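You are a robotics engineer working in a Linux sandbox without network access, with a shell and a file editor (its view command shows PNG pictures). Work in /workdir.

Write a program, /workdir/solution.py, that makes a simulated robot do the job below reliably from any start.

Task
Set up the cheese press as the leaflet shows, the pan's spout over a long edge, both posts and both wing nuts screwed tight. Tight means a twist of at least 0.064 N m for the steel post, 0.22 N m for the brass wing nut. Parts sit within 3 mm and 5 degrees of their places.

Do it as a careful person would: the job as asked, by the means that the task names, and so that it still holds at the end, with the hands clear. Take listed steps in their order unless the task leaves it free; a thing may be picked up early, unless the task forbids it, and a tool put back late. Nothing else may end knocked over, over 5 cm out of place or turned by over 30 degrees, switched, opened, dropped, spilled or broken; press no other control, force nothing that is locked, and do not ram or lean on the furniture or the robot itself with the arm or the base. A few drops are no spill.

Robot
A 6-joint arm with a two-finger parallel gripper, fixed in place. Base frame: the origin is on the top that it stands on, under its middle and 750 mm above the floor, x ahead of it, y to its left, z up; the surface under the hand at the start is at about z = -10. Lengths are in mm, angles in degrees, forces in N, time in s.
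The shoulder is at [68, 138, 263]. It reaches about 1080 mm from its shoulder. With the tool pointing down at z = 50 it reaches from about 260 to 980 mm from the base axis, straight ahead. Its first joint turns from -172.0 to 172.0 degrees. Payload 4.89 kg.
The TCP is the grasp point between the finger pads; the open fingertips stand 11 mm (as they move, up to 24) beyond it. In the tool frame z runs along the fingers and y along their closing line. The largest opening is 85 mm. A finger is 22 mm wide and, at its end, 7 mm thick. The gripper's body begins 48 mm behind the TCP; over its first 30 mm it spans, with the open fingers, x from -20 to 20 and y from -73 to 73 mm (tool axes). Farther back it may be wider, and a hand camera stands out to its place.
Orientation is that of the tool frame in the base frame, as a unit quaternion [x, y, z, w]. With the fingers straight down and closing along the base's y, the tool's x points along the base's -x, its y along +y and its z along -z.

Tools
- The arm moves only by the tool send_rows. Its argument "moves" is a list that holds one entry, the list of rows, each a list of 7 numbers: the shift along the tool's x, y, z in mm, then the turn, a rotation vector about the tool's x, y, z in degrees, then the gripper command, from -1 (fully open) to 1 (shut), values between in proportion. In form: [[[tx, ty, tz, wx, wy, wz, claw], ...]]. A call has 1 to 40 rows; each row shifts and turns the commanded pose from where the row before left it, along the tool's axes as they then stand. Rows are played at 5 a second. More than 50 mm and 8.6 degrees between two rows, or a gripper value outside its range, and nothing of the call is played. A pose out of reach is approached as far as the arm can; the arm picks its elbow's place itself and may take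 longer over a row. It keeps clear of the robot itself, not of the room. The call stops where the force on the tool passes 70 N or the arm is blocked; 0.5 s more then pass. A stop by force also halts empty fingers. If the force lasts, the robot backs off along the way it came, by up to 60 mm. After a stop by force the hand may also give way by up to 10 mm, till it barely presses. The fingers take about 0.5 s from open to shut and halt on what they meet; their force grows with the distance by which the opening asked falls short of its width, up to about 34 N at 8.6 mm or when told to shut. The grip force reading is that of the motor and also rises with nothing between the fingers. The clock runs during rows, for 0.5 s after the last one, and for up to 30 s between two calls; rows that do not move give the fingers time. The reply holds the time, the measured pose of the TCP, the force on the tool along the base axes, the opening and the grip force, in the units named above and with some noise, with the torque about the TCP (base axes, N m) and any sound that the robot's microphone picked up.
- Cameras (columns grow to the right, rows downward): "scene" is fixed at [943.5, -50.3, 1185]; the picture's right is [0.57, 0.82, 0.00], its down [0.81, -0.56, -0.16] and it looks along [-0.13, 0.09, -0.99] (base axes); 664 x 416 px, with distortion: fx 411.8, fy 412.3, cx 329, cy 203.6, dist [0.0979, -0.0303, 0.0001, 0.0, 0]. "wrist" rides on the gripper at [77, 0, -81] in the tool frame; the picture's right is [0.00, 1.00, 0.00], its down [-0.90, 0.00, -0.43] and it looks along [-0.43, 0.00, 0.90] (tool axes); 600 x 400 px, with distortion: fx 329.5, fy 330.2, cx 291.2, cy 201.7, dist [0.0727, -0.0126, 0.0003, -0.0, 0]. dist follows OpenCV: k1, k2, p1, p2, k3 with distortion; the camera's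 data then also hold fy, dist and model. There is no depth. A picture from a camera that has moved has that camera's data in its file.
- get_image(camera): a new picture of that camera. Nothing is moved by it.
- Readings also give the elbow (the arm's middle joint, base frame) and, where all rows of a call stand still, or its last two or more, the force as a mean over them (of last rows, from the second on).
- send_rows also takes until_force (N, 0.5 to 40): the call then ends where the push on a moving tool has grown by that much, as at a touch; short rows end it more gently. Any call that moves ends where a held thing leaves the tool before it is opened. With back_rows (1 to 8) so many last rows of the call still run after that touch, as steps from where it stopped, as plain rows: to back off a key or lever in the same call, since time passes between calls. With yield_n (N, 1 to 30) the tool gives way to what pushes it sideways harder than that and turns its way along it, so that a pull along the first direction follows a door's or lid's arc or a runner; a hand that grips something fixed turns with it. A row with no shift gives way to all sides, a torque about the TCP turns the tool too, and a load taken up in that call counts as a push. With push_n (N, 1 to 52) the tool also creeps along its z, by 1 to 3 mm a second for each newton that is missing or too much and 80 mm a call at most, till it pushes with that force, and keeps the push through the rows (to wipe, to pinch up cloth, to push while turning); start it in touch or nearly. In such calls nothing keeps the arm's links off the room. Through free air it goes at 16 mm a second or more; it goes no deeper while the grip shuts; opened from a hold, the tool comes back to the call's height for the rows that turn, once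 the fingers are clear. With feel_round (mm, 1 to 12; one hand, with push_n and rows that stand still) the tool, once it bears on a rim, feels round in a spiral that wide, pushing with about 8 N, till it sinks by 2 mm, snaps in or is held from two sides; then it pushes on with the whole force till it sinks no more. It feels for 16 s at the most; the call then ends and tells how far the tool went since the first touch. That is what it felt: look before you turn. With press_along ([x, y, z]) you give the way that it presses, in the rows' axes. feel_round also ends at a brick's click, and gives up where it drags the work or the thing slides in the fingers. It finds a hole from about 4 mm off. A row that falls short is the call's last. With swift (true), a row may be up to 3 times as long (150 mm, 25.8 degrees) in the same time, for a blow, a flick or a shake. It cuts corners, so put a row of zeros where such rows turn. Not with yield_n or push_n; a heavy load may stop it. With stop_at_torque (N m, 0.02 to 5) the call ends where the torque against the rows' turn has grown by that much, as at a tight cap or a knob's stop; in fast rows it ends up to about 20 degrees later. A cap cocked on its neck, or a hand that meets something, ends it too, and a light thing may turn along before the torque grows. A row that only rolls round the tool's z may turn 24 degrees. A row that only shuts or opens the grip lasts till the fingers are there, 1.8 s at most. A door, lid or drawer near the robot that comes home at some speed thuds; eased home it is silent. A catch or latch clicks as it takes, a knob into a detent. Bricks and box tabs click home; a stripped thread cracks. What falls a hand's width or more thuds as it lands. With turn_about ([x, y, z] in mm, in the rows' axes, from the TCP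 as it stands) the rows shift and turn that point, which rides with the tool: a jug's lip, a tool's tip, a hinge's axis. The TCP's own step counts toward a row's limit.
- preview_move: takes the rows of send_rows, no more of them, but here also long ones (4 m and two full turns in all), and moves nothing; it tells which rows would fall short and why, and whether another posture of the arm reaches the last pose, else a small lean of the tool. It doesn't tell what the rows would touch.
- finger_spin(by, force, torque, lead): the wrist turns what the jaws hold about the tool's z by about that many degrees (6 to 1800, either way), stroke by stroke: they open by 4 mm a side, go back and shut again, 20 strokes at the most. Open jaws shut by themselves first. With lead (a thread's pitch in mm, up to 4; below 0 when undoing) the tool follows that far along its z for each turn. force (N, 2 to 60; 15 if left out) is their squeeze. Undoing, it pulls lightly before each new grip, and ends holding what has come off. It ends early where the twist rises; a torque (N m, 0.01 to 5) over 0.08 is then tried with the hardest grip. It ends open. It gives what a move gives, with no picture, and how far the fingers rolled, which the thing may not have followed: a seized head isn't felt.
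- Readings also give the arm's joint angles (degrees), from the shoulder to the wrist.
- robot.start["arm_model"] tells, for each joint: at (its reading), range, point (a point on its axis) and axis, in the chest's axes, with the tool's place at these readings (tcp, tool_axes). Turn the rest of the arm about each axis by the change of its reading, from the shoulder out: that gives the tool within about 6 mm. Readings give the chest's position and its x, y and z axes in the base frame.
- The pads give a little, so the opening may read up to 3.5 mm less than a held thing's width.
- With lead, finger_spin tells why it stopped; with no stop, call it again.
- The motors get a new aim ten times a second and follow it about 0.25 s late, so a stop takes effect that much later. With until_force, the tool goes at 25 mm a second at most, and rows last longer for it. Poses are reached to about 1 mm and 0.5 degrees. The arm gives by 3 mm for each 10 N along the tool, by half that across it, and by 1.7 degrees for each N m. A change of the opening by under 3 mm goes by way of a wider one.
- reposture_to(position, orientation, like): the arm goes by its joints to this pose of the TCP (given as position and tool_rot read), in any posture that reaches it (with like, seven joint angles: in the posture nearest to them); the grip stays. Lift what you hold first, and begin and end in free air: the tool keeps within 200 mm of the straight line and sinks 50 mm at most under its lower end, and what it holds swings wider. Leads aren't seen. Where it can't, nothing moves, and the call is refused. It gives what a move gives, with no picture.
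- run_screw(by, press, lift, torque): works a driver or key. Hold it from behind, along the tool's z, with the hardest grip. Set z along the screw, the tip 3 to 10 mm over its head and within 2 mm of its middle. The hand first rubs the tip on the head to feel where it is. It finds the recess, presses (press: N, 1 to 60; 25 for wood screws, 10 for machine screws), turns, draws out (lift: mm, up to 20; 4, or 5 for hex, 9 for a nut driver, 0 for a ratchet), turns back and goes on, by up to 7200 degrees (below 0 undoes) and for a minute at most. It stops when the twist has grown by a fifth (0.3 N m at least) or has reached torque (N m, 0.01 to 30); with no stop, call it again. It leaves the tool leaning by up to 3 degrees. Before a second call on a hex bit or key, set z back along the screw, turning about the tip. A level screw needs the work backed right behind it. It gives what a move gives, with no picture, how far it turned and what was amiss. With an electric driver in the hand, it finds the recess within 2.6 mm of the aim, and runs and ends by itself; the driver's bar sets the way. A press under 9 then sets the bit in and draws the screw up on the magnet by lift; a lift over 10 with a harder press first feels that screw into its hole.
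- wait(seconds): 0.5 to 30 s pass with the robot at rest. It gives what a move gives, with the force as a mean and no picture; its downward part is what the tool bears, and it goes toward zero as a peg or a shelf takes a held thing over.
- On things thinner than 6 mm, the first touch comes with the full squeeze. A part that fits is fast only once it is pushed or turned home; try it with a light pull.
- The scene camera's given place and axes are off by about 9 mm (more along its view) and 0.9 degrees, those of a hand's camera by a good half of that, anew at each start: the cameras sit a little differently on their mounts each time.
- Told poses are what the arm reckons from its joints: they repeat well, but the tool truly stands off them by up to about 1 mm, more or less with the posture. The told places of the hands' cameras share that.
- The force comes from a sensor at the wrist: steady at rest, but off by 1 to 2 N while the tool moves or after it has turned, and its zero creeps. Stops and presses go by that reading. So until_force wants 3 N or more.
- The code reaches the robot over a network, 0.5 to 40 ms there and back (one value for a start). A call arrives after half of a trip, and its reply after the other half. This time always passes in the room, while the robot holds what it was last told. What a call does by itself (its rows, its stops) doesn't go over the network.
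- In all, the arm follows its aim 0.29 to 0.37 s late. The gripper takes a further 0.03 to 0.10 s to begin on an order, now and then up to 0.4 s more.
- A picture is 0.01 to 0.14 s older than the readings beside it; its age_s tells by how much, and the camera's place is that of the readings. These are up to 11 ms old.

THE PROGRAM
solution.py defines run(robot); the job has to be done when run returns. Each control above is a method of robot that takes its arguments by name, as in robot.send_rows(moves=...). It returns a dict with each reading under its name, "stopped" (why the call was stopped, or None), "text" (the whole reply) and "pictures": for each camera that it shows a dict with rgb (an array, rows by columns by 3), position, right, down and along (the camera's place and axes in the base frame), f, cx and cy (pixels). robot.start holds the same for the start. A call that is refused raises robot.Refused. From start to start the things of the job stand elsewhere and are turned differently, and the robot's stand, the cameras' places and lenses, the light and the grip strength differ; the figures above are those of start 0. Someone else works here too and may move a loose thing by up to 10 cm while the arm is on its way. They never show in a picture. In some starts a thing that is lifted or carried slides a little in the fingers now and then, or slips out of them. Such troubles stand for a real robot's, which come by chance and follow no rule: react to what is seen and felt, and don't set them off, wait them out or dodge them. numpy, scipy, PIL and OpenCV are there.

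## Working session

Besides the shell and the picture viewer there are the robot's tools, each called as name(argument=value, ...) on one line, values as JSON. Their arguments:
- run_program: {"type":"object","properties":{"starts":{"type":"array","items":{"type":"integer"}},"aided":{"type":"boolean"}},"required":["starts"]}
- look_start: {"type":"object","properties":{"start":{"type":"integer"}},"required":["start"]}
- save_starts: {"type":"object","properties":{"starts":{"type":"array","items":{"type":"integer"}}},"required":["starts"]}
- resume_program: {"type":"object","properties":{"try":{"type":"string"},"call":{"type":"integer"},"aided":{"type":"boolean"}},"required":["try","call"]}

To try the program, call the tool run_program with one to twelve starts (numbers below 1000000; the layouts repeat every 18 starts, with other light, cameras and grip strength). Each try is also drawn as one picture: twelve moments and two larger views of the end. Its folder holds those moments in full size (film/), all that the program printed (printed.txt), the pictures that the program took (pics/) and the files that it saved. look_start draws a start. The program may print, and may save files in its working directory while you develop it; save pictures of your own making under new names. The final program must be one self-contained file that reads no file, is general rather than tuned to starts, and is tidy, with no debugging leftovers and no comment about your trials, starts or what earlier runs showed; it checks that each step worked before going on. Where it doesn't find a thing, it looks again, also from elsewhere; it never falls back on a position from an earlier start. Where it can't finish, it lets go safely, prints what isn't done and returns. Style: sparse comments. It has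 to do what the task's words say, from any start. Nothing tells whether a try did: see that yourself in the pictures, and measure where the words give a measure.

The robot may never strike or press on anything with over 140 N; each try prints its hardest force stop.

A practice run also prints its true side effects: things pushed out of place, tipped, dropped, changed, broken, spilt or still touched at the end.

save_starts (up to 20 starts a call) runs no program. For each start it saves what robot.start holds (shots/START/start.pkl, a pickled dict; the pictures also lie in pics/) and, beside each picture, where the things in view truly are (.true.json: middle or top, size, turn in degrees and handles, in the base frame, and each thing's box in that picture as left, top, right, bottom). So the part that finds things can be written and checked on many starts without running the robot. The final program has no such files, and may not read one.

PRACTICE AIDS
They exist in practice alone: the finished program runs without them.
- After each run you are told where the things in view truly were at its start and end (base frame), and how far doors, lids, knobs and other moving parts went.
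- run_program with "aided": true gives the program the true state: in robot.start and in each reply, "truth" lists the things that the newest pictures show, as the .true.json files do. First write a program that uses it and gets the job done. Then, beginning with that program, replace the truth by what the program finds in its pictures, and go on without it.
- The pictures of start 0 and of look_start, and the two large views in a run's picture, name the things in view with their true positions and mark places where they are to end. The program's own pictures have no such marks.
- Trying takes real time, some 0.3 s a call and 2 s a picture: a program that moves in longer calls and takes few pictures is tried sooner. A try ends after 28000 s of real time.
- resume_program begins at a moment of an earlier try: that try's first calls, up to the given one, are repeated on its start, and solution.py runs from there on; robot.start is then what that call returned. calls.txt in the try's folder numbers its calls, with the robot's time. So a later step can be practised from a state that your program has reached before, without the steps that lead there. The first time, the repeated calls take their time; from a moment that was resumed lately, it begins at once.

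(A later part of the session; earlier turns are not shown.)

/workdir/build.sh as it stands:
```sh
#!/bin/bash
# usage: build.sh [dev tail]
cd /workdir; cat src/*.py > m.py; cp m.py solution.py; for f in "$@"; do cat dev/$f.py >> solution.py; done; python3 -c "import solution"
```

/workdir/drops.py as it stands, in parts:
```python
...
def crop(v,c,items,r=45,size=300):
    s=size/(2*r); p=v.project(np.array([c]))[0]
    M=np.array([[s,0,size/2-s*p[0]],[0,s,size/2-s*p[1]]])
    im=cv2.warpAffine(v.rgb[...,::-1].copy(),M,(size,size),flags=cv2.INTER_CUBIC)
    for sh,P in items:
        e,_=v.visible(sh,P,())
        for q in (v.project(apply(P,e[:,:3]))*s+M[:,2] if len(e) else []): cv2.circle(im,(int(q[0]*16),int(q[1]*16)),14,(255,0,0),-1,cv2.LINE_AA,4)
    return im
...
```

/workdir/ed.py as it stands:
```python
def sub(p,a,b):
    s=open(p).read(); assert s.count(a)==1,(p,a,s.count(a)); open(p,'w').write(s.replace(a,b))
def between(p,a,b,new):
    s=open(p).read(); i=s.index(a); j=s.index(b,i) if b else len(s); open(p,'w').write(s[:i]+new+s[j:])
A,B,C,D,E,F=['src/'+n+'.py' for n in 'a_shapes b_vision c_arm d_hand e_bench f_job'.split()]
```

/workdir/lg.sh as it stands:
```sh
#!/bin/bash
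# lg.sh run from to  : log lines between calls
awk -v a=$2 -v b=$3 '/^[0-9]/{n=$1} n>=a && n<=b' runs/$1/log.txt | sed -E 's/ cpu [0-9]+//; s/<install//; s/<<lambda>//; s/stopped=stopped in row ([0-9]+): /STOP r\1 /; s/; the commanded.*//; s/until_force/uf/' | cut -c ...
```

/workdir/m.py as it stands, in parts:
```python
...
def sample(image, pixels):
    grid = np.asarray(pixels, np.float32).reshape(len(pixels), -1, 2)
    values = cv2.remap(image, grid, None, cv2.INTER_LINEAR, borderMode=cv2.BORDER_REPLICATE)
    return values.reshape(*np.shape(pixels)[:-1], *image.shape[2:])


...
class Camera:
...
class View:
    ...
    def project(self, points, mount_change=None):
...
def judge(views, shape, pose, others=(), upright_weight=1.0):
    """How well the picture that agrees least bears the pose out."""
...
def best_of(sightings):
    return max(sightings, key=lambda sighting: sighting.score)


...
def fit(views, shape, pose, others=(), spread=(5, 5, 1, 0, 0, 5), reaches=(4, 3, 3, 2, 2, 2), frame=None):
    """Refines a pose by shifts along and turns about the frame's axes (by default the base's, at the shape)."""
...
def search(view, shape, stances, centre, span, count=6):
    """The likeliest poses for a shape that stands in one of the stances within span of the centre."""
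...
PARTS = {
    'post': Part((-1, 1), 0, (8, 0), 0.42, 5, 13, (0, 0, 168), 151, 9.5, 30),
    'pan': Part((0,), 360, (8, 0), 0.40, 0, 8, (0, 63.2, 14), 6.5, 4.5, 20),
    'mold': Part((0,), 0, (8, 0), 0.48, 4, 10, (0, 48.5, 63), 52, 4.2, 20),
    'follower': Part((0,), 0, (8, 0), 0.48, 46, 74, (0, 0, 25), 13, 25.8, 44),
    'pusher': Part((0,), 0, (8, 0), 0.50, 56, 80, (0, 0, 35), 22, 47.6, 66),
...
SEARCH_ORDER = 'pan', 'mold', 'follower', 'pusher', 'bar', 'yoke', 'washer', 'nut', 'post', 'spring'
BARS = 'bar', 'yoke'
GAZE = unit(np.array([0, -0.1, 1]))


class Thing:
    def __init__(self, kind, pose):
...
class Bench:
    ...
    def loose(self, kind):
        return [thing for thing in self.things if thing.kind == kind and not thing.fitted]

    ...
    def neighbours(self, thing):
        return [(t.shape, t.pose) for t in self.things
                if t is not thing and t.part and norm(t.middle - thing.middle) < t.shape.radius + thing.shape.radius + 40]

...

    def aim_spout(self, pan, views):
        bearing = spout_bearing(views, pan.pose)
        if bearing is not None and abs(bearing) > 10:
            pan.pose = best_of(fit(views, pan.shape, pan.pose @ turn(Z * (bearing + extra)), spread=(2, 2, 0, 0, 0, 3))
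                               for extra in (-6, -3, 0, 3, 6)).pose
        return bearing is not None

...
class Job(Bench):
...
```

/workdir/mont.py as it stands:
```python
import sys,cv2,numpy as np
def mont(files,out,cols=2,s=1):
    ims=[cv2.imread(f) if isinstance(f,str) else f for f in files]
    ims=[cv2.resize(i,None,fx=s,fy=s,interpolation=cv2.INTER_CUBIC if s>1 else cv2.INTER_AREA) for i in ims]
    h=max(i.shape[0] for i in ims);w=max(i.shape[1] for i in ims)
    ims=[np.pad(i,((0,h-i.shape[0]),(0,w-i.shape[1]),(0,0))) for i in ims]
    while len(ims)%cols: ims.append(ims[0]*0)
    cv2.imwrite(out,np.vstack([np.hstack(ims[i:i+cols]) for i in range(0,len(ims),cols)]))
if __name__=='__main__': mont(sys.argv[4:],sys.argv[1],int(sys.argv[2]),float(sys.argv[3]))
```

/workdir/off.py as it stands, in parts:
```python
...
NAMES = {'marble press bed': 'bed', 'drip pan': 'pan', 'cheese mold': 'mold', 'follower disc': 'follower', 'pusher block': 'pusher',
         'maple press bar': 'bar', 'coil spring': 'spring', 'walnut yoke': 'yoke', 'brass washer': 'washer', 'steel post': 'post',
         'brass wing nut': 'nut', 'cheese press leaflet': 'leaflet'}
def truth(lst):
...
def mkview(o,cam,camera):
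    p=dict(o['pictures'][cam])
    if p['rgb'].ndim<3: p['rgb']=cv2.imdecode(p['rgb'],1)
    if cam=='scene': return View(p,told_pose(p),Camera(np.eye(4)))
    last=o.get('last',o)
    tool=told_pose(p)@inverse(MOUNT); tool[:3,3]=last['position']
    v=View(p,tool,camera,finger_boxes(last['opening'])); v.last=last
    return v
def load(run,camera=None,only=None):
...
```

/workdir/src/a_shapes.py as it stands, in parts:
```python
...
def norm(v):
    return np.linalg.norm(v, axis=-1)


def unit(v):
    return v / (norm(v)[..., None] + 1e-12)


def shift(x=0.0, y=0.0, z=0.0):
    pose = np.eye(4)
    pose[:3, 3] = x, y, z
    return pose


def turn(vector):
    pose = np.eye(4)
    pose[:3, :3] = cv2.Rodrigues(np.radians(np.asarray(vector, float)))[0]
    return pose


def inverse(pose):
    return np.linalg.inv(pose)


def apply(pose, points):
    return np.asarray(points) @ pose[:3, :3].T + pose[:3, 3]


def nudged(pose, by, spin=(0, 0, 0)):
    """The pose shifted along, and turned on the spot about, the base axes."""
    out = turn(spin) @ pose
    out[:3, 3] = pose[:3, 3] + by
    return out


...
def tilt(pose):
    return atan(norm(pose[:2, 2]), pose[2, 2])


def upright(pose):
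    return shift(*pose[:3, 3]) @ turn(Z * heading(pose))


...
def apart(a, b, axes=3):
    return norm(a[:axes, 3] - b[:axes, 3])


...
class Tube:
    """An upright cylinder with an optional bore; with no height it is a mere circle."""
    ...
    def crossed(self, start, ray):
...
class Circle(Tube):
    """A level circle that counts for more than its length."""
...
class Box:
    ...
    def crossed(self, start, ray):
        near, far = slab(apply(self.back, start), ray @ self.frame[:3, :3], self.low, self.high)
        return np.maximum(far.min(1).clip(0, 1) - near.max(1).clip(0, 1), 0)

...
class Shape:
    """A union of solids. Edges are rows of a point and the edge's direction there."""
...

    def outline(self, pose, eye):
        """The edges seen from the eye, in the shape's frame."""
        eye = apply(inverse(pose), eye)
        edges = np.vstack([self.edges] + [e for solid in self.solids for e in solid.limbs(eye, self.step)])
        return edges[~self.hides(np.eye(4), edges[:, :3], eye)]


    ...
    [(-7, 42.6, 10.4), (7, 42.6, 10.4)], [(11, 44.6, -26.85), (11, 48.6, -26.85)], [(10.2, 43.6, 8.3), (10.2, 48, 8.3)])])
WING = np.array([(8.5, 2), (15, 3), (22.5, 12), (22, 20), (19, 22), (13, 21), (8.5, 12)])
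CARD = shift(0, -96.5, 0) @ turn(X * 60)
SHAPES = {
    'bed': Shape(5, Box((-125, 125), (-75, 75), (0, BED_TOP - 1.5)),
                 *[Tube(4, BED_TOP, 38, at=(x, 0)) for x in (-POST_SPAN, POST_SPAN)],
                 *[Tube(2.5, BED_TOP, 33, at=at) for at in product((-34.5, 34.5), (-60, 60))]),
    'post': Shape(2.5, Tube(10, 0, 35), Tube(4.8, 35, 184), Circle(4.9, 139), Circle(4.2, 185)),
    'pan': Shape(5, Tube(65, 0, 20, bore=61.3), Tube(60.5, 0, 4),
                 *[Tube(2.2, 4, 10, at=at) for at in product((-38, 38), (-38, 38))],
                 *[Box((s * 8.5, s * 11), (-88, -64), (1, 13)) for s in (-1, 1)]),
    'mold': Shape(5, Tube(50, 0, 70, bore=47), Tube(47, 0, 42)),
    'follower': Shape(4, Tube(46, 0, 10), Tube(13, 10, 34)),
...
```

View /workdir/v/a.png

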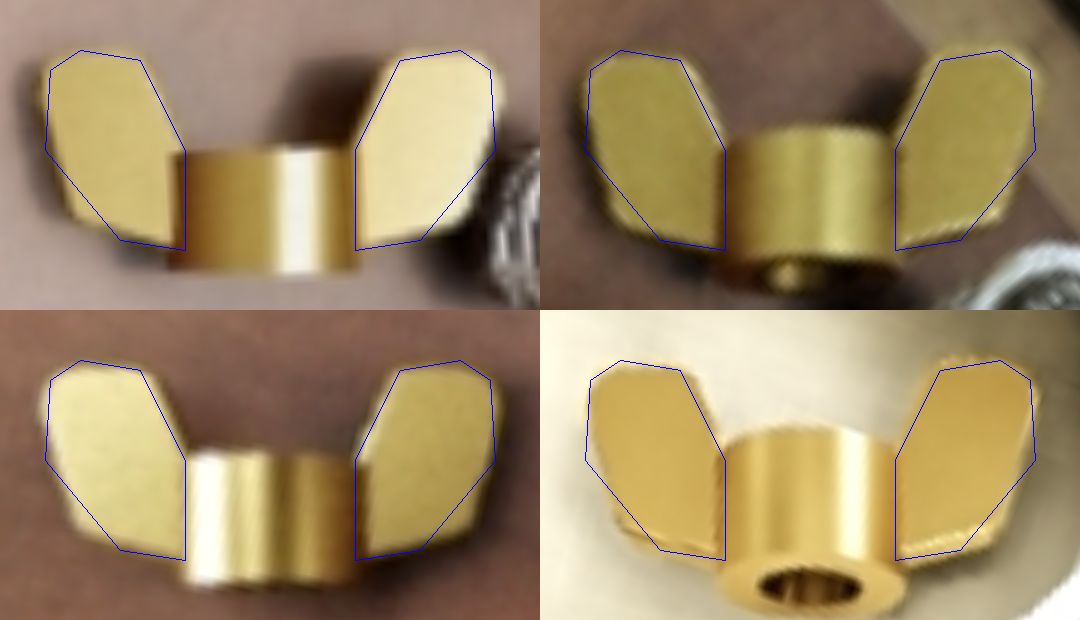

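```bash
cd /workdir && cat > e1.py <<'E'
from ed import *
sub(A,"[(8.5, 2), (15, 3), (22.5, 12), (22, 20), (19, 22), (13, 21), (8.5, 12)]","[(8.5, 2), (19, 5), (22.5, 17.5), (20.7, 21.7), (13, 21.7), (8.5, 12)]")
sub(E,"BARS = 'bar', 'yoke'\n","""BARS = 'bar', 'yoke'
# The tilts at which a part that has fallen may come to rest, other than upright.
FALLEN = {'post': (94,), 'pan': (25,), 'mold': (14, 90), 'follower': (20,), 'pusher': (20, 90), 'spring': (90,),
          'washer': (25,), 'nut': (90, 130)}
""")
sub(E,"    def aim_spout(self",'''    def leads(self, kind, view, centre, span):
        """Poses, at any height and tilt, in which the picture may show the part."""
        shape, period = SHAPES[kind], PARTS[kind].period
        step = np.clip(270 / shape.radius, 2.5, 15)
        levels = self.table + np.arange(8, 40 if kind == 'post' else 100, np.clip(1300 / shape.radius, 18, 50))
        for tip in (0, *FALLEN.get(kind, ())):
            yaws = np.arange(0, 360, step if tip > 45 else 45) if tip else np.arange(0, period or 1, step)
            tipped = turn(X * tip) @ shift(*-shape.middle)
            rise = -apply(tipped, shape.skin)[:, 2].min()
            for level in levels:
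                yield from search(view, shape, [shift(z=level + rise) @ turn(Z * yaw) @ tipped for yaw in yaws], centre, span,
                                  2 if span < 60 else 8)

    def resolve(self, thing, views, reaches=(6, 5, 4, 3, 3, 2, 2)):
        """The part's pose, with all six degrees free."""
        shape = thing.shape
        frame = thing.pose @ shift(*shape.middle)
        return fit(views, shape, thing.pose, self.neighbours(thing), (3, 3, 3, 4, 4, 4 * bool(thing.part.period)), reaches, frame)

    def locate(self, kind, views, centre, span):
        """Sightings of a part that may lie anyhow, best first."""
        shape, found = SHAPES[kind], []
        for view in views[:2]:
            rest = [other for other in views if other is not view][:1]
            for pose in self.leads(kind, view, centre, span):
                thing = Thing(kind, pose)
                if rest:
                    ray = (view.eye - thing.middle) / (view.eye - thing.middle)[2]
                    thing.pose = best_of(judge(rest, shape, nudged(pose, ray * up)) for up in range(-27, 28, 3)).pose
                found.append(judge(views, shape, thing.pose, self.neighbours(thing)))
        found = [s for s in sorted(found, key=lambda s: -s.score) if s.seen > 0.4 and self.has_room(Thing(kind, s.pose))]
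        found = [self.resolve(Thing(kind, s.pose), views) for s in found[:16]]
        return [s for s in sorted(found, key=lambda s: -s.score) if s.seen > 0.4 and self.has_room(Thing(kind, s.pose))]

    def has_room(self, thing):
        """Whether the part could be there: over the table and not inside something known."""
        skin = apply(thing.pose, thing.shape.skin)
        core = skin + unit(thing.middle - skin) * 1.5
        sunk = sum(other.shape.holds(other.pose, core) for other in self.things if other is not thing)
        return skin[:, 2].min() > self.table - 4 and np.mean(sunk > 0) < 0.2

    def aim_spout(self''')
sub(A,"    def outline(self",'''    def holds(self, pose, points):
        start = apply(inverse(pose), points)
        return sum(solid.crossed(start, 0.1 + 0 * start) for solid in self.solids) > 0.5

    def outline(self''')
E
python3 e1.py; ./build.sh log full; cat > t5.py <<'E'
# t5.py far|near kinds.. : locate on drop data
from drops import *
class R: pass
mode=sys.argv[1]; ims=[]
for d in pickle.load(open('drops.pkl','rb')):
    k=d['kind']
    if k not in sys.argv[2:] or len(d['ns'])<4 or d['c'][2]<-50 or (k=='washer' and d['tilt']==0 and d['n']%4): continue
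    r=R(); r.start=pickle.load(open(d['run']+'/start.pkl','rb')); j=Job(r); j.table=d['st']['table']
    vs=load(d['run'],Camera(d['st']['mount']),d['ns'])
    j.things=[Thing(a,P) for a,P,_ in d['st']['things'] if a in('bed','leaflet')]; j.bed=j.loose('bed')[0]
    for v in vs:
        for t in v.o['truth']:
            a=NAMES.get(t['name'])
            if a in PARTS and t['tilt'] in(0,180) and norm(t['centre']-d['c'])>3:
                th=Thing(*truth([t])[0])
                if all(norm(th.middle-x.middle)>3 for x in j.things): j.things.append(th)
    t=time.time(); use=vs[:1] if mode=='far' else [vs[1],vs[3],vs[2]]
    f=j.locate(k,use,d['c']+([30,-30,0] if mode=='far' else [6,-5,0]),200 if mode=='far' else 45)
    e=[norm(apply(s.pose,SHAPES[k].middle)-d['c']) for s in f]; lim=(20 if k=='pan' else 4)+(30 if mode=='far' else 0)
    print(d['run'][-2:],d['n'],k,d['tilt'],'|',*[f'{s.score:.2f}/{s.seen:.1f} e{x:.0f} t{tilt(s.pose):.0f};' for s,x in list(zip(f,e))[:1]],
          'true',[(i,round(float(s.score),2)) for i,(s,x) in enumerate(zip(f,e)) if x<lim][:1],'false',[round(float(s.score),2) for s,x in zip(f,e) if x>max(lim,25)][:1],f'{time.time()-t:.0f}s',flush=True)
    if f: ims.append(crop(use[0],apply(f[0].pose,SHAPES[k].middle),[(SHAPES[k],f[0].pose)],int(30+1.1*SHAPES[k].radius),240))
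mont(ims,f'v/{mode}.png',6,0.85)
E
export OMP_NUM_THREADS=1 OPENBLAS_NUM_THREADS=1; K="post pan mold follower pusher bar spring yoke washer nut"; timeout 570 python3 t5.py far $K > /tmp/far.txt 2>&1 & timeout 570 python3 t5.py near $K > /tmp/near.txt 2>&1; wait; sort -k3,3 /tmp/far.txt; echo; sort -k3,3 /tmp/near.txt
```

```text
38 135 bar 6 | 0.71/0.5 e8 t3; true [(0, 0.71)] false [0.6] 6s
40 135 bar 12 | 0.72/1.0 e7 t10; true [(0, 0.72)] false [0.54] 10s
43 86 bar 155 | 0.58/1.0 e1 t14; true [(0, 0.58)] false [0.5] 10s
45 121 bar 7 | 0.85/1.0 e1 t5; true [(0, 0.85)] false [0.52] 11s
36 118 follower 0 | 0.44/1.0 e191 t18; true [(2, 0.38)] false [0.44] 3s
38 101 follower 0 | 0.66/1.0 e1 t2; true [(0, 0.66)] false [0.33] 3s
40 94 follower 0 | 0.65/1.0 e1 t5; true [(0, 0.65)] false [0.55] 3s
45 95 follower 10 | 0.56/0.6 e283 t14; true [(1, 0.5)] false [0.56] 3s
36 97 mold 11 | 0.67/1.0 e2 t12; true [(0, 0.67)] false [0.52] 21s
38 80 mold 0 | 0.78/1.0 e1 t0; true [(0, 0.78)] false [0.49] 24s
39 46 mold 16 | 0.83/1.0 e2 t16; true [(0, 0.83)] false [0.44] 20s
44 85 mold 9 | 0.55/1.0 e14 t13; true [(0, 0.55)] false [0.54] 21s
45 75 mold 12 | 0.74/1.0 e1 t14; true [(0, 0.74)] false [0.52] 24s
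48 107 mold 0 | 0.74/1.0 e1 t0; true [(0, 0.74)] false [0.57] 22s
37 221 nut 90 | 0.48/1.0 e2 t90; true [(0, 0.48)] false [0.45] 5s
38 221 nut 35 | 0.41/1.0 e172 t121; true [] false [0.41] 5s
38 242 nut 0 | 0.51/1.0 e31 t3; true [(0, 0.51)] false [0.44] 5s
39 197 nut 90 | 0.61/1.0 e0 t90; true [(0, 0.61)] false [0.52] 5s
40 237 nut 90 | 0.60/1.0 e2 t93; true [(0, 0.6)] false [0.5] 5s
44 233 nut 135 | 0.68/0.7 e212 t125; true [(2, 0.55)] false [0.68] 5s
44 253 nut 127 | 0.59/1.0 e1 t127; true [(0, 0.59)] false [0.47] 5s
48 259 nut 90 | 0.49/0.8 e250 t5; true [] false [0.49] 5s
48 280 nut 90 | 0.55/0.7 e101 t122; true [(3, 0.44)] false [0.55] 4s
36 77 pan 0 | 0.53/1.0 e14 t4; true [(0, 0.53)] false [0.3] 40s
37 61 pan 32 | 0.38/0.9 e20 t3; true [(0, 0.38)] false [0.26] 41s
40 60 pan 30 | 0.33/1.0 e8 t25; true [(0, 0.33)] false [0.3] 38s
44 65 pan 32 | 0.30/0.8 e27 t3; true [(0, 0.3)] false [0.22] 38s
48 87 pan 23 | 0.42/1.0 e13 t23; true [(0, 0.42)] false [0.3] 45s
36 56 post 92 | 0.51/1.0 e3 t93; true [(0, 0.51)] false [0.45] 10s
38 46 post 95 | 0.48/1.0 e6 t94; true [(0, 0.48)] false [0.4] 10s
43 205 post 95 | 0.44/0.7 e177 t95; true [(1, 0.43)] false [0.44] 7s
44 45 post 95 | 0.45/1.0 e3 t95; true [(0, 0.45)] false [0.4] 5s
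45 232 post 0 | 0.56/1.0 e2 t0; true [(0, 0.56)] false [0.4] 9s
45 252 post 0 | 0.55/1.0 e3 t0; true [(0, 0.55)] false [0.41] 10s
48 53 post 102 | 0.47/0.6 e199 t95; true [(1, 0.41)] false [0.47] 9s
36 138 pusher 20 | 0.59/1.0 e12 t23; true [(0, 0.59)] false [0.56] 6s
40 115 pusher 0 | 0.70/0.7 e221 t90; true [(9, 0.45)] false [0.7] 6s
36 173 spring 0 | 0.62/1.0 e169 t100; true [(5, 0.52)] false [0.62] 2s
39 109 spring 90 | 0.65/1.0 e249 t84; true [] false [0.65] 2s
44 130 spring 0 | 0.83/0.6 e176 t84; true [(2, 0.62)] false [0.83] 2s
44 150 spring 90 | 0.47/1.0 e235 t85; true [] false [0.47] 1s
48 170 spring 90 | 0.64/1.0 e175 t91; true [] false [0.64] 2s
37 200 washer 0 | 0.95/0.5 e62 t1; true [(1, 0.93)] false [0.95] 1s
43 156 washer 0 | 0.95/0.6 e61 t2; true [(1, 0.91)] false [0.95] 1s
45 198 washer 155 | 0.94/0.5 e93 t2; true [(1, 0.69)] false [0.94] 1s
48 218 washer 22 | 0.74/1.0 e1 t23; true [(0, 0.74)] false [0.59] 1s
44 170 yoke 180 | 0.79/1.0 e1 t4; true [(0, 0.79)] false [0.65] 11s

38 135 bar 6 | 0.80/1.0 e0 t6; true [(0, 0.8)] false [0.2] 4s
40 135 bar 12 | 0.20/1.0 e19 t0; true [(8, 0.14)] false [0.17] 6s
43 86 bar 155 | 0.33/1.0 e5 t5; true [] false [0.14] 5s
45 121 bar 7 | 0.47/1.0 e4 t4; true [] false [0.15] 4s
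36 118 follower 0 | 0.40/1.0 e0 t0; true [(0, 0.4)] false [0.19] 2s
38 101 follower 0 | 0.61/1.0 e0 t0; true [(0, 0.61)] false [0.13] 3s
40 94 follower 0 | 0.60/1.0 e0 t0; true [(0, 0.6)] false [0.11] 3s
45 95 follower 10 | 0.53/1.0 e1 t9; true [(0, 0.53)] false [] 3s
36 97 mold 11 | 0.65/1.0 e1 t11; true [(0, 0.65)] false [0.18] 9s
38 80 mold 0 | 0.75/1.0 e1 t0; true [(0, 0.75)] false [] 11s
39 46 mold 16 | 0.74/1.0 e1 t16; true [(0, 0.74)] false [0.17] 11s
44 85 mold 9 | 0.42/1.0 e1 t11; true [(0, 0.42)] false [0.14] 9s
45 75 mold 12 | 0.74/1.0 e1 t12; true [(0, 0.74)] false [0.17] 11s
48 107 mold 0 | 0.50/1.0 e1 t0; true [(0, 0.5)] false [] 10s
37 221 nut 90 | 0.55/1.0 e0 t90; true [(0, 0.55)] false [0.23] 5s
38 221 nut 35 | 0.20/1.0 e32 t98; true [] false [0.2] 3s
38 242 nut 0 | 0.58/1.0 e1 t0; true [(0, 0.58)] false [0.17] 4s
39 197 nut 90 | 0.50/1.0 e1 t90; true [(0, 0.5)] false [0.2] 4s
40 237 nut 90 | 0.38/1.0 e1 t87; true [(0, 0.38)] false [0.11] 4s
44 233 nut 135 | 0.52/1.0 e1 t135; true [(0, 0.52)] false [0.16] 3s
44 253 nut 127 | 0.57/1.0 e0 t127; true [(0, 0.57)] false [0.15] 4s
48 259 nut 90 | 0.17/1.0 e25 t91; true [(1, 0.17)] false [0.13] 3s
48 280 nut 90 | 0.58/1.0 e1 t90; true [(0, 0.58)] false [0.19] 4s
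36 77 pan 0 | 0.49/1.0 e12 t0; true [(0, 0.49)] false [0.14] 22s
37 61 pan 32 | 0.29/1.0 e16 t25; true [(0, 0.29)] false [0.21] 18s
40 60 pan 30 | 0.27/1.0 e16 t24; true [(0, 0.27)] false [] 19s
44 65 pan 32 | 0.27/1.0 e14 t25; true [(0, 0.27)] false [] 19s
48 87 pan 23 | 0.31/1.0 e9 t25; true [(0, 0.31)] false [] 17s
36 56 post 92 | 0.35/1.0 e1 t92; true [(0, 0.35)] false [0.26] 6s
38 46 post 95 | 0.31/1.0 e8 t93; true [] false [0.19] 5s
43 205 post 95 | 0.28/1.0 e9 t94; true [] false [0.19] 5s
44 45 post 95 | 0.45/1.0 e2 t95; true [(0, 0.45)] false [0.16] 3s
45 232 post 0 | 0.49/1.0 e1 t0; true [(0, 0.49)] false [0.14] 2s
45 252 post 0 | 0.46/1.0 e1 t0; true [(0, 0.46)] false [0.24] 3s
48 53 post 102 | 0.30/1.0 e3 t96; true [(0, 0.3)] false [0.13] 3s
36 138 pusher 20 | 0.26/1.0 e9 t19; true [(1, 0.2)] false [0.1] 4s
40 115 pusher 0 | 0.50/1.0 e2 t2; true [(0, 0.5)] false [0.16] 4s
36 173 spring 0 | 0.57/1.0 e1 t0; true [(0, 0.57)] false [0.11] 2s
39 109 spring 90 | 0.34/1.0 e1 t88; true [(0, 0.34)] false [0.1] 1s
44 130 spring 0 | 0.61/1.0 e1 t1; true [(0, 0.61)] false [0.24] 2s
44 150 spring 90 | 0.41/1.0 e1 t92; true [(0, 0.41)] false [0.18] 1s
48 170 spring 90 | 0.29/1.0 e2 t91; true [(0, 0.29)] false [0.17] 2s
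37 200 washer 0 | 0.74/1.0 e1 t3; true [(0, 0.74)] false [0.14] 2s
43 156 washer 0 | 0.75/1.0 e0 t1; true [(0, 0.75)] false [0.15] 1s
45 198 washer 155 | 0.68/1.0 e1 t25; true [(0, 0.68)] false [0.16] 1s
48 218 washer 22 | 0.84/1.0 e1 t21; true [(0, 0.84)] false [0.16] 1s
44 170 yoke 180 | 0.62/1.0 e1 t1; true [(0, 0.62)] false [0.12] 4s
```

```bash
cd /workdir && cat > e1.py <<'E'
from ed import *
between(E,"    def leads(self","    def has_room",'''    def leads(self, kind, view, centre, span):
        """Poses, at any height and tilt, in which the picture may show the part."""
        shape, period = SHAPES[kind], PARTS[kind].period
        step = 90 if kind == 'pan' else np.clip(270 / shape.radius, 2.5, 15)
        count = 3 if span < 60 else 6 if shape.radius > 40 else 24
        for tip in (0, *FALLEN.get(kind, ())):
            yaws = np.arange(0, 360, step if tip > 45 else 30) if tip else np.arange(0, period or 1, step)
            tipped = turn(X * tip) @ shift(*-shape.middle)
            rise = self.table - apply(tipped, shape.skin)[:, 2].min()
            for level in np.arange(8, 40 if tip > 45 or kind == 'post' else 100, np.clip(1300 / shape.radius, 18, 50)):
                yield from search(view, shape, [shift(z=level + rise) @ turn(Z * yaw) @ tipped for yaw in yaws], centre, span, count)

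    def resolve(self, kind, pose, views, others):
        """The fit with all six degrees free."""
        spread = 3, 3, 3, 4, 4, 4 * bool(PARTS[kind].period)
        return fit(views, SHAPES[kind], pose, others, spread, (6, 5, 4, 3, 3, 2, 2), pose @ shift(*SHAPES[kind].middle))

    def polish(self, kind, best, views):
        """Jolts a sighting out of fits that are only nearly right."""
        shape, others = SHAPES[kind], self.neighbours(Thing(kind, best.pose))
        middle = shift(*shape.middle)
        jolts = [shift(*axis * way) for axis in (X, Y, Z) for way in (-7, 7)]
        jolts += [turn(axis * angle) for axis in (X, Y) for angle in (-12, -5, 5, 12)]
        for _ in range(4):
            starts = [best.pose @ middle @ jolt @ inverse(middle) for jolt in jolts]
            if kind == 'pan':
                starts.append(best_of(judge(views, SPOUT, best.pose @ turn(Z * spin), others) for spin in range(360)).pose)
            found = best_of(self.resolve(kind, start, views, others) for start in starts)
            if found.score < best.score + 0.01:
                break
            best = found
        return best

    def locate(self, kind, views, centre, span):
        """Sightings of a part that may lie anyhow, best first."""
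        def sound(sightings):
            return [s for s in sorted(sightings, key=lambda s: -s.score) if s.seen > 0.4 and self.has_room(Thing(kind, s.pose))]
        shape, found = SHAPES[kind], []
        for view, other in (views[:2], views[1::-1]):
            for pose in self.leads(kind, view, centre, span):
                ray = view.eye - apply(pose, shape.middle)
                pose = best_of(judge([other], shape, nudged(pose, ray * up / ray[2])) for up in range(-24, 29, 4)).pose
                found.append(judge(views, shape, pose, self.neighbours(Thing(kind, pose))))
        return sound(self.resolve(kind, s.pose, views, self.neighbours(Thing(kind, s.pose))) for s in sound(found)[:20])

''')
sub(A,"SHAPES = {","SPOUT = Shape(1.5, *[Box((s * 8.5, s * 11), (-88, -64), (1, 13)) for s in (-1, 1)])\nSHAPES = {")
sub(A,""",
                 *[Box((s * 8.5, s * 11), (-88, -64), (1, 13)) for s in (-1, 1)]),""",", *SPOUT.solids),")
sub('t5.py',"    e=[","    if f: f[0]=j.polish(k,f[0],use)\n    e=[")
E
python3 e1.py; ./build.sh log full; export OMP_NUM_THREADS=1 OPENBLAS_NUM_THREADS=1; sed -i "s/len(d\['ns'\])<4 or/len(d['ns'])<4 or (d['tilt']==0 and k!='pan') or/; s/v\/{mode}.png/v\/{sys.argv[2]}.png/" t5.py;  timeout 570 python3 t5.py near post pan pusher > /tmp/far.txt 2>&1 & timeout 570 python3 t5.py near bar spring nut > /tmp/near.txt 2>&1; wait; sort -k3,3 /tmp/far.txt /tmp/near.txt
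```

```text
38 135 bar 6 | 0.80/1.0 e0 t6; true [(0, 0.8)] false [0.38] 8s
40 135 bar 12 | 0.75/1.0 e1 t13; true [(0, 0.75)] false [0.17] 12s
43 86 bar 155 | 0.77/1.0 e0 t24; true [(0, 0.77)] false [0.16] 7s
45 121 bar 7 | 0.78/1.0 e1 t7; true [(0, 0.78)] false [0.24] 9s
37 221 nut 90 | 0.56/1.0 e0 t90; true [(0, 0.56)] false [0.24] 7s
38 221 nut 35 | 0.19/0.7 e81 t1; true [] false [0.19] 3s
39 197 nut 90 | 0.50/1.0 e1 t90; true [(0, 0.5)] false [0.2] 4s
40 237 nut 90 | 0.48/1.0 e0 t88; true [(0, 0.48)] false [0.11] 4s
44 233 nut 135 | 0.24/1.0 e4 t8; true [] false [0.13] 6s
44 253 nut 127 | 0.57/1.0 e0 t127; true [(0, 0.57)] false [0.14] 4s
48 259 nut 90 | true [] false [] 2s
48 280 nut 90 | 0.58/1.0 e1 t90; true [(0, 0.58)] false [0.18] 5s
36 77 pan 0 | 0.52/1.0 e12 t1; true [(0, 0.52)] false [0.12] 23s
37 61 pan 32 | 0.61/1.0 e11 t31; true [(0, 0.61)] false [0.2] 23s
40 60 pan 30 | 0.27/1.0 e16 t1; true [(0, 0.27)] false [0.22] 14s
44 65 pan 32 | 0.55/1.0 e12 t31; true [(0, 0.55)] false [] 17s
48 87 pan 23 | 0.30/1.0 e14 t4; true [(0, 0.3)] false [] 19s
36 56 post 92 | 0.35/1.0 e3 t94; true [(0, 0.35)] false [0.18] 8s
38 46 post 95 | 0.36/1.0 e3 t93; true [(0, 0.36)] false [0.21] 7s
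43 205 post 95 | 0.34/1.0 e4 t83; true [(0, 0.34)] false [0.18] 8s
44 45 post 95 | 0.46/1.0 e1 t95; true [(0, 0.46)] false [0.15] 6s
48 53 post 102 | 0.41/1.0 e2 t102; true [(0, 0.41)] false [0.12] 7s
36 138 pusher 20 | 0.71/1.0 e1 t19; true [(0, 0.71)] false [0.13] 5s
39 109 spring 90 | 0.41/1.0 e1 t87; true [(0, 0.41)] false [0.1] 3s
44 150 spring 90 | 0.45/1.0 e1 t88; true [(0, 0.45)] false [0.17] 1s
48 170 spring 90 | 0.38/1.0 e1 t91; true [(0, 0.38)] false [0.14] 3s
```

View /workdir/v/post.png

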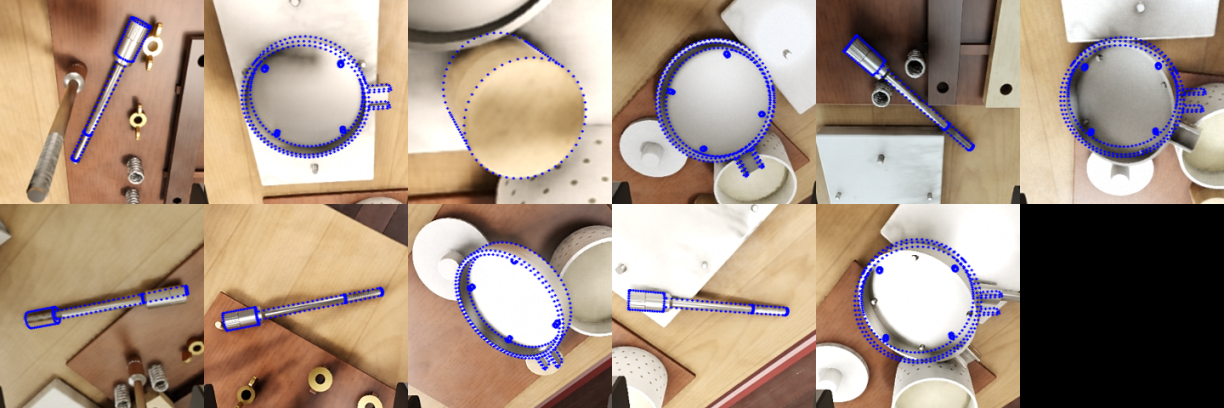

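```bash
cd /workdir && cat > t4.py <<'E'
from drops import *
ims=[]; sh=SHAPES['post']
for d in pickle.load(open('drops.pkl','rb')):
    if d['kind']=='post' and d['tilt']>80 and len(d['ns'])==4:
        vs=load(d['run'],Camera(d['st']['mount']),d['ns'][1:])
        b=best_of(judge(vs,sh,shift(*d['c'])@turn(Z*y)@turn(X*d['tilt'])@shift(z=-92.5)) for y in np.arange(0,360,1))
        b=fit(vs,sh,b.pose,(),(2,2,0,2,2,0),(6,5,4,3,3,2,2),b.pose@shift(z=92))
        print(d['run'],d['n'],d['tilt'],round(b.score,2),round(tilt(b.pose)),apply(b.pose,sh.middle)-d['c'],[round(judge([v],sh,b.pose).score,2) for v in vs])
        v=min(vs,key=lambda v:abs(unit(v.eye-apply(b.pose,Z*30))@b.pose[:3,2])); side=unit(np.cross(v.eye-d['c'],b.pose[:3,2]))
        zs,xs=np.meshgrid(np.arange(-10,195,1/6),np.arange(-13,13,1/6))
        im=sample(v.rgb[...,::-1].copy(),v.project(b.pose[:3,3]+zs[...,None]*b.pose[:3,2]+xs[...,None]*side)).copy()
        for k in(-1,1): cv2.polylines(im,[np.int32((np.array([(0,0),(0,10),(35,10),(35,4.8),(184,4.8),(185,0)])*[1,k]+[10,13])*6)],False,(255,0,0),1)
        ims.append(im)
cv2.imwrite('v/a.png',np.vstack(ims))
E
python3 t4.py
```

```text
runs/016_start36 56 92 0.35 92 [ 0.41 -0.16 -0.51] [np.float64(0.44), np.float64(0.41), np.float64(0.35)]
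runs/016_start38 46 95 0.36 95 [ 0.21  0.32 -0.88] [np.float64(0.46), np.float64(0.36), np.float64(0.4)]
runs/016_start43 205 95 0.35 96 [ 0.01  0.07 -0.29] [np.float64(0.41), np.float64(0.44), np.float64(0.35)]
runs/016_start44 45 95 0.43 95 [-0.14 -0.28 -1.48] [np.float64(0.43), np.float64(0.6), np.float64(0.47)]
runs/016_start48 53 102 0.43 102 [-0.18 -0.61 -0.46] [np.float64(0.5), np.float64(0.48), np.float64(0.43)]
```

View /workdir/v/a.png

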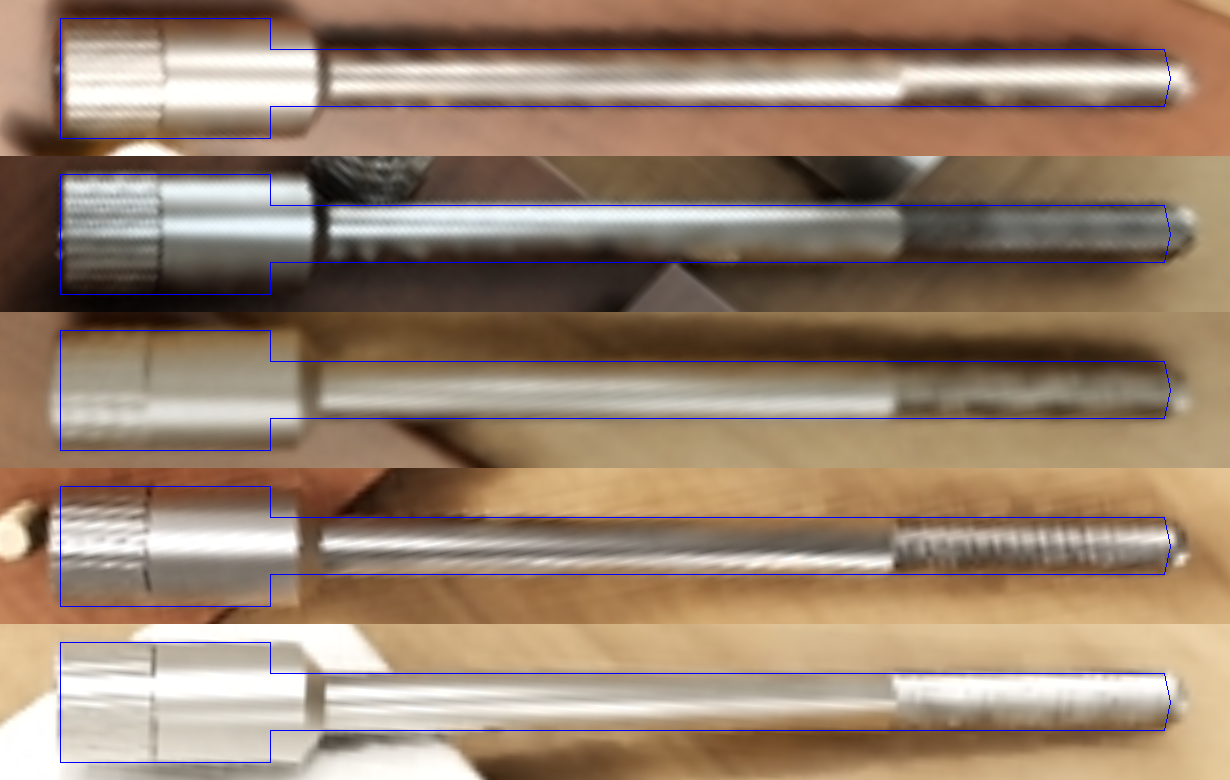

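```bash
cd /workdir && cat > t4.py <<'E'
from off import *
import collections
M={'post':[SHAPES['post'],Shape(2.5, Tube(10, 0, 40.5), Tube(4.8, 40.5, 184), Circle(4.9, 139), Circle(4.2, 185)),
 Shape(2.5, Tube(10, 0, 16),Tube(10, 16, 40.5), Tube(4.9, 43.5, 185), Circle(4.9, 139), Circle(4.2, 186)),
 Shape(2.5, Tube(10, 0, 16),Tube(10, 16, 40.5), Tube(4.9, 43.5, 184), Circle(4.9, 139), Circle(4.2, 185))],
 'nut':[Shape(1.5, Tube(9.5, 0, 12, bore=5), *[Box((s * 10, s * 21.5), (-2, 2), (12, 21)) for s in (-1, 1)]),SHAPES['nut']]}
R=collections.defaultdict(list)
for run in sorted(glob.glob('runs/015_start*')):
    for f in sorted(glob.glob(run+'/p[0-9]*.pkl')):
        o=pickle.load(open(f,'rb')); st=o['state']; s=o['stack']
        tag='hunt' if 'hunt' in s else 'pick' if 'pick' in s else 'inspect' if 'inspect' in s else 'held' if 'sight' in s else None
        if not tag: continue
        v=None
        for k,T in truth(o['truth']):
            if k in M and (tag=='hunt' or norm(T[:2,3]-o['last']['position'][:2])<50) and (tag!='held' or st['load']==k) and (k=='nut' or int(f[-8:-4])<200):
                v=v or mkview(o,'wrist',Camera(st['mount']))
                for i,sh in enumerate(M[k]):
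                    r=fit([v],sh,T,spread=(5,5,0,0,0,5*(k=='nut')))
                    if r.seen>0.7 or tag=='held': R[k,tag,i].append((r.score,apart(r.pose,T)))
for k in sorted(R): a=np.array(R[k]); print(k,len(a),np.percentile(a[:,0],[0,10,50]),'err',np.percentile(a[:,1],[50,90,100]))
E
python3 t4.py
```

```text
('nut', 'held', 0) 25 [0.32 0.48 0.53] err [0.94 1.32 1.56]
('nut', 'held', 1) 25 [0.5  0.53 0.61] err [1.04 1.41 1.82]
('nut', 'hunt', 0) 74 [0.5  0.53 0.62] err [1.03 1.82 2.25]
('nut', 'hunt', 1) 75 [0.46 0.55 0.63] err [1.05 1.79 2.37]
('nut', 'inspect', 0) 40 [0.41 0.45 0.49] err [0.67 1.17 1.55]
('nut', 'inspect', 1) 40 [0.47 0.53 0.59] err [0.67 1.27 1.63]
('nut', 'pick', 0) 56 [0.44 0.47 0.57] err [0.88 1.36 1.83]
('nut', 'pick', 1) 56 [0.5  0.57 0.64] err [0.9  1.37 1.8 ]
('post', 'held', 0) 26 [0.35 0.41 0.51] err [0.91 1.17 1.83]
('post', 'held', 1) 26 [0.38 0.44 0.54] err [0.75 1.21 1.4 ]
('post', 'held', 2) 26 [0.32 0.46 0.53] err [0.88 1.17 1.61]
('post', 'held', 3) 26 [0.38 0.42 0.5 ] err [0.76 1.21 1.3 ]
('post', 'hunt', 0) 49 [0.46 0.52 0.57] err [0.95 1.38 1.99]
('post', 'hunt', 1) 49 [0.47 0.53 0.59] err [0.89 1.27 2.1 ]
('post', 'hunt', 2) 50 [0.43 0.49 0.55] err [0.87 1.21 2.04]
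('post', 'hunt', 3) 50 [0.44 0.49 0.55] err [0.82 1.31 2.04]
('post', 'inspect', 0) 43 [0.39 0.43 0.52] err [0.77 1.41 2.19]
('post', 'inspect', 1) 43 [0.43 0.46 0.54] err [0.77 1.3  2.04]
('post', 'inspect', 2) 43 [0.4  0.44 0.53] err [0.89 1.25 1.52]
('post', 'inspect', 3) 43 [0.4  0.44 0.52] err [0.79 1.2  2.09]
('post', 'pick', 0) 41 [0.48 0.51 0.58] err [0.9  1.48 2.2 ]
('post', 'pick', 1) 41 [0.52 0.54 0.62] err [0.9  1.47 2.13]
('post', 'pick', 2) 41 [0.48 0.52 0.58] err [0.96 1.55 2.13]
('post', 'pick', 3) 41 [0.49 0.51 0.59] err [0.93 1.42 2.14]
```

```bash
cd /workdir && cat > st.py <<'E'
# st.py RUNPREFIX : inspect offsets and peck counts by kind
import glob,re,sys,numpy as np,collections
np.set_printoptions(precision=1,suppress=True,linewidth=200)
R=collections.defaultdict(list); P=collections.defaultdict(list)
for f in sorted(glob.glob(f'runs/{sys.argv[1]}*/log.txt')):
    n=0
    for l in open(f):
        if '## enter False' in l: n+=1
        m=re.search(r'## inspect (\w+) ([\d.]+)/([\d.]+) off \[(.*?)\]',l)
        if m:
            R[m[1]].append([float(m[2]),*map(float,m[4].split())]); P[m[1]].append(n); n=0
for k,a in R.items():
    a=np.array(a); r=np.hypot(a[:,1],a[:,2])
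    print(f'{k:8s} score min {a[:,0].min():.2f} mean off',a[:,1:].mean(0),f'r {r.mean():.1f} max {r.max():.1f} dz {a[:,3].min():.1f}..{a[:,3].max():.1f} pecks',[p for p in P[k] if p])
E
python3 st.py 015; grep -h "## inspect mold" runs/015*/log.txt | cut -c1-90; grep -n -B14 -m1 "## inspect mold" runs/015_start2/log.txt >/dev/null; ./lg.sh 015_start2 170 192 190
cat > t4.py <<'E'
from off import *
for tag in('hunt','pick','inspect'):
  R=[]
  for run in sorted(glob.glob('runs/01[56]_start*')):
    for f in sorted(glob.glob(run+'/p[0-9]*.pkl'))[:60]:
        o=pickle.load(open(f,'rb')); st=o['state']
        if tag not in o['stack'] or any(k=='pan' and fi for k,_,fi in st['things']): continue
        for k,T in truth([t for t in o['truth'] if t.get('tilt')==0]):
            if k=='pan' and (tag=='hunt' or norm(T[:2,3]-o['last']['position'][:2])<90):
                v=mkview(o,'wrist',Camera(st['mount'])); r=fit([v],SHAPES[k],T,spread=(5,5,0,0,0,5))
                if r.seen<.55 or r.score<.35: continue
                s=[judge([v],SPOUT,r.pose@turn(Z*a)) for a in range(0,360,3)]
                if s[0].seen>.7: R.append((s[0].score,max(x.score for x in s[4:-3] if x.seen>.7),max(x.score*(x.seen>.7) for x in s[30::30])))
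  R=np.array(R); print(tag,len(R),np.percentile(R,[0,10,50,90,100],axis=0).T.tolist().__repr__()[:0],*np.percentile(R,[0,10,50,90,100],axis=0).T,(R[:,0]-R[:,1]).min())
E
python3 t4.py
```

```text
post     score min 0.40 mean off [-0.  -0.  -4.5] r 0.4 max 0.9 dz -5.3..-3.5 pecks [1, 2, 1, 6]
pan      score min 0.41 mean off [-0.7 -0.1  1.2] r 0.8 max 1.5 dz 0.7..1.7 pecks []
mold     score min 0.52 mean off [-0.5  0.1  0.5] r 0.9 max 1.5 dz 0.1..1.0 pecks []
follower score min 0.35 mean off [-0.7  0.3 -0.3] r 1.0 max 2.2 dz -0.8..0.1 pecks []
pusher   score min 0.57 mean off [-0.6  0.5 -0.8] r 1.2 max 2.2 dz -1.5..-0.3 pecks []
bar      score min 0.66 mean off [0.2 0.3 0.4] r 0.9 max 1.4 dz 0.2..0.6 pecks []
spring   score min 0.42 mean off [-0.2 -0.2 -0. ] r 0.7 max 1.2 dz -1.5..1.3 pecks []
yoke     score min 0.57 mean off [ 0.3 -0.1 -0.7] r 0.6 max 1.1 dz -1.3..-0.3 pecks []
washer   score min 0.69 mean off [-0.2  0.2 -0. ] r 0.7 max 1.2 dz -0.7..0.7 pecks [2, 7, 6, 2]
nut      score min 0.39 mean off [-0.2  0.   0.2] r 0.6 max 1.0 dz -0.4..0.7 pecks [5, 1, 2, 6]
  ## inspect mold 0.74/1.00 off [-0.3 -0.4  0.2] ERR [-0.1 -0.8 -0.4] yaw -49.0 tilt 0 cpu
  ## inspect mold 0.67/1.00 off [-1.2 -0.3  0.5] ERR [-1.   0.9 -0.2] yaw 85.8 tilt 0 cpu 
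  ## inspect mold 0.81/1.00 off [0.  0.9 0.4] ERR [0.3 0.5 0.1] yaw 82.7 tilt 0 cpu 60
  ## inspect mold 0.67/1.00 off [-1.   0.5  0.5] ERR [ 0.9 -0.   0.6] yaw -81.4 tilt 0 cpu
  ## inspect mold 0.52/1.00 off [-1.3  0.2  0.6] ERR [1.  0.4 1. ] yaw 85.2 tilt 0 cpu 62
  ## inspect mold 0.73/1.00 off [-0.9  0.3  0.4] ERR [-0.6  0.4  0.2] yaw -47.9 tilt 0 cpu
  ## inspect mold 0.73/1.00 off [-0.3  0.5  0.7] ERR [0.5 0.8 0.5] yaw -43.0 tilt 0 cpu 13
  ## inspect mold 0.75/1.00 off [-0.3  0.4  0.5] ERR [-0.5  0.1 -0.4] yaw -44.8 tilt 0 cpu
  ## inspect mold 0.78/1.00 off [-0.1  0.2  0.5] ERR [-0.   0.1 -0.2] yaw -35.5 tilt 0 cpu
  ## inspect mold 0.72/1.00 off [ 0.9 -0.2  1. ] ERR [ 0.5 -0.1 -0.2] yaw -46.9 tilt 0 cpu
  ## inspect mold 0.74/1.00 off [-1.3 -0.7  0.1] ERR [-0.8 -0.3 -0.4] yaw -39.3 tilt 0 cpu
170 PIC wrist look<inspect
171 361.8 follow<go<look [699.6 -70.5 220.2] F [0.8 -8.8 3.4] tz 0.04 o 85.1 j6 -49.7 
172 PIC wrist look<inspect
  ## track_bed False 0.66/0.61 d [-0.1  0.1] -0.23 ERR [-0.8  0.2 -0.2] yaw -0.1 tilt 0
  ## inspect pan 0.49/1.00 off [-0.9 -0.1  1. ] ERR [-1.2  0.1 -0.2] yaw 0.0 tilt 0
  ## choose mold 0 at [ 802.4 -265.9   -2.2] lean 0 [-33.1  69.4  -3.1]
173 365.2 grip<pick [699.5 -70.5 220.0] F [0.71 -8.84 3.22] tz 0.02 o 19.6 j6 -49.7 
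174 368.8 follow<go<look [791.8 -283.7 184.9] F [0.9 -11.8 4.1] tz 0.01 o 19.6 j6 -92.5 
175 PIC wrist look<pick
  ## pinpoint mold 0.70/0.92 [ 802.1 -265.3   -2.2] ERR [-0.9  0.7 -0.2] yaw 87.0 tilt 0
176 372.7 follow<go<pick [778.0 -308.1 128.9] F [0.4 -3.7 1.2] tz -0.03 o 19.6 j6 -3.4 
177 PIC wrist pick
  ## pinpoint mold 0.65/0.92 [ 802.2 -265.4   -2.2] ERR [-0.8  0.6 -0.2] yaw 87.0 tilt 0
178 375.7 probe<pick uf=7 [778.0 -306.5 79.5] F [-0.3 0.1 0.5] tz 0.01 o 19.6 j6 -2.9 
179 376.8 probe<pick uf=7 [778.4 -307.5 73.9] F [0.6 -0.1 0.1] tz -0.01 o 19.6 j6 -2.8 
180 378.2 grip<take<pick [778.3 -307.4 73.8] F [-0.06 -0.28 0.03] tz -0.03 o 4.4 j6 -2.8 
181 380.0 follow<pick [777.9 -307.7 103.3] F [0.1 -0.4 -4.4] tz -0.04 o 4.4 j6 -2.9 
182 388.0 follow<go<place [691.9 -74.2 131.0] F [-0.1 2.5 -4.3] tz 0.01 o 4.4 j6 41.1 
183 PIC wrist sight<place
  ## track_load mold 0.45/0.48 slid 0.73/0.48 d [ 0.4 -1.4  0. ] [0.8 0.1 0.2] ERR [-0.9  0.2  0.9] yaw 85.8 tilt 1
  ## track_bed False 0.61/0.34 d [-0.3  0.3] -0.19 ERR [-0.8  0.2 -0.2] yaw -0.1 tilt 0
184 391.2 probe<place uf=5 [692.5 -74.7 110.4] F [-0.8 0.2 -3.4] tz 0.0 o 4.4 j6 40.9 
185 392.3 probe<lower<enter uf=4 [692.0 -74.0 107.3] F [-0.4 -0.2 -3.6] tz 0.0 o 4.4 j6 41.0 
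  ## lower False to 13 [ 0.1  0.4 13.2] tilt 0.3
186 393.3 probe<lower<enter uf=4 [692.1 -74.7 104.3] F [0.4 0.1 -3.1] tz 0.0 o 4.4 j6 40.9 
  ## lower False to 10.5 [ 0.2 -0.3 10.2] tilt 0.3
187 394.3 probe<lower<enter uf=4 [692.0 -74.7 102.0] F [0.0 0.4 -3.7] tz 0.0 o 4.4 j6 40.9 
  ## lower False to 8 [ 0.1 -0.3  7.9] tilt 0.3
188 396.6 probe<lower<enter uf=3 [691.6 -74.9 95.0] F [0.2 -0.1 -3.0] tz 0.0 o 4.4 j6 40.9 
  ## lower False to 0 [-0.1 -0.4  1. ] tilt 0.5
189 397.7 probe<lower<enter uf=4 [691.6 -74.9 94.9] F [0.1 -0.2 -2.6] tz -0.01 o 4.4 j6 40.9 STOP r3 the force on the tool changed by as much as was aske
  ## lower True to -7.0 [-0.2 -0.3  0.9] tilt 0.4
  ## enter True [-0.2 -0.3  0.9]
190 398.8 grip<release [691.6 -74.9 95.0] F [-0.24 -0.12 -0.85] tz -0.01 o 14.1 j6 40.9 
191 400.4 follow<withdraw [692.1 -73.9 139.6] F [-0.1 0.0 -0.7] tz -0.03 o 14.1 j6 41.0 
192 401.6 grip<inspect [692.1 -73.9 139.6] F [-0.18 -0.19 -0.7] tz -0.03 o 85.1 j6 41.0 
hunt 35  [0.2  0.28 0.39 0.48 0.54] [0.15 0.19 0.28 0.34 0.38] [0.06 0.07 0.16 0.19 0.23] 0.040689127423487625
pick 40  [0.14 0.18 0.24 0.3  0.38] [0.13 0.15 0.17 0.21 0.29] [0.06 0.08 0.12 0.16 0.25] -0.056836242669871806
inspect 22  [0.26 0.28 0.33 0.37 0.39] [0.15 0.16 0.19 0.22 0.24] [0.1  0.12 0.15 0.2  0.24] 0.03767392317327231
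```

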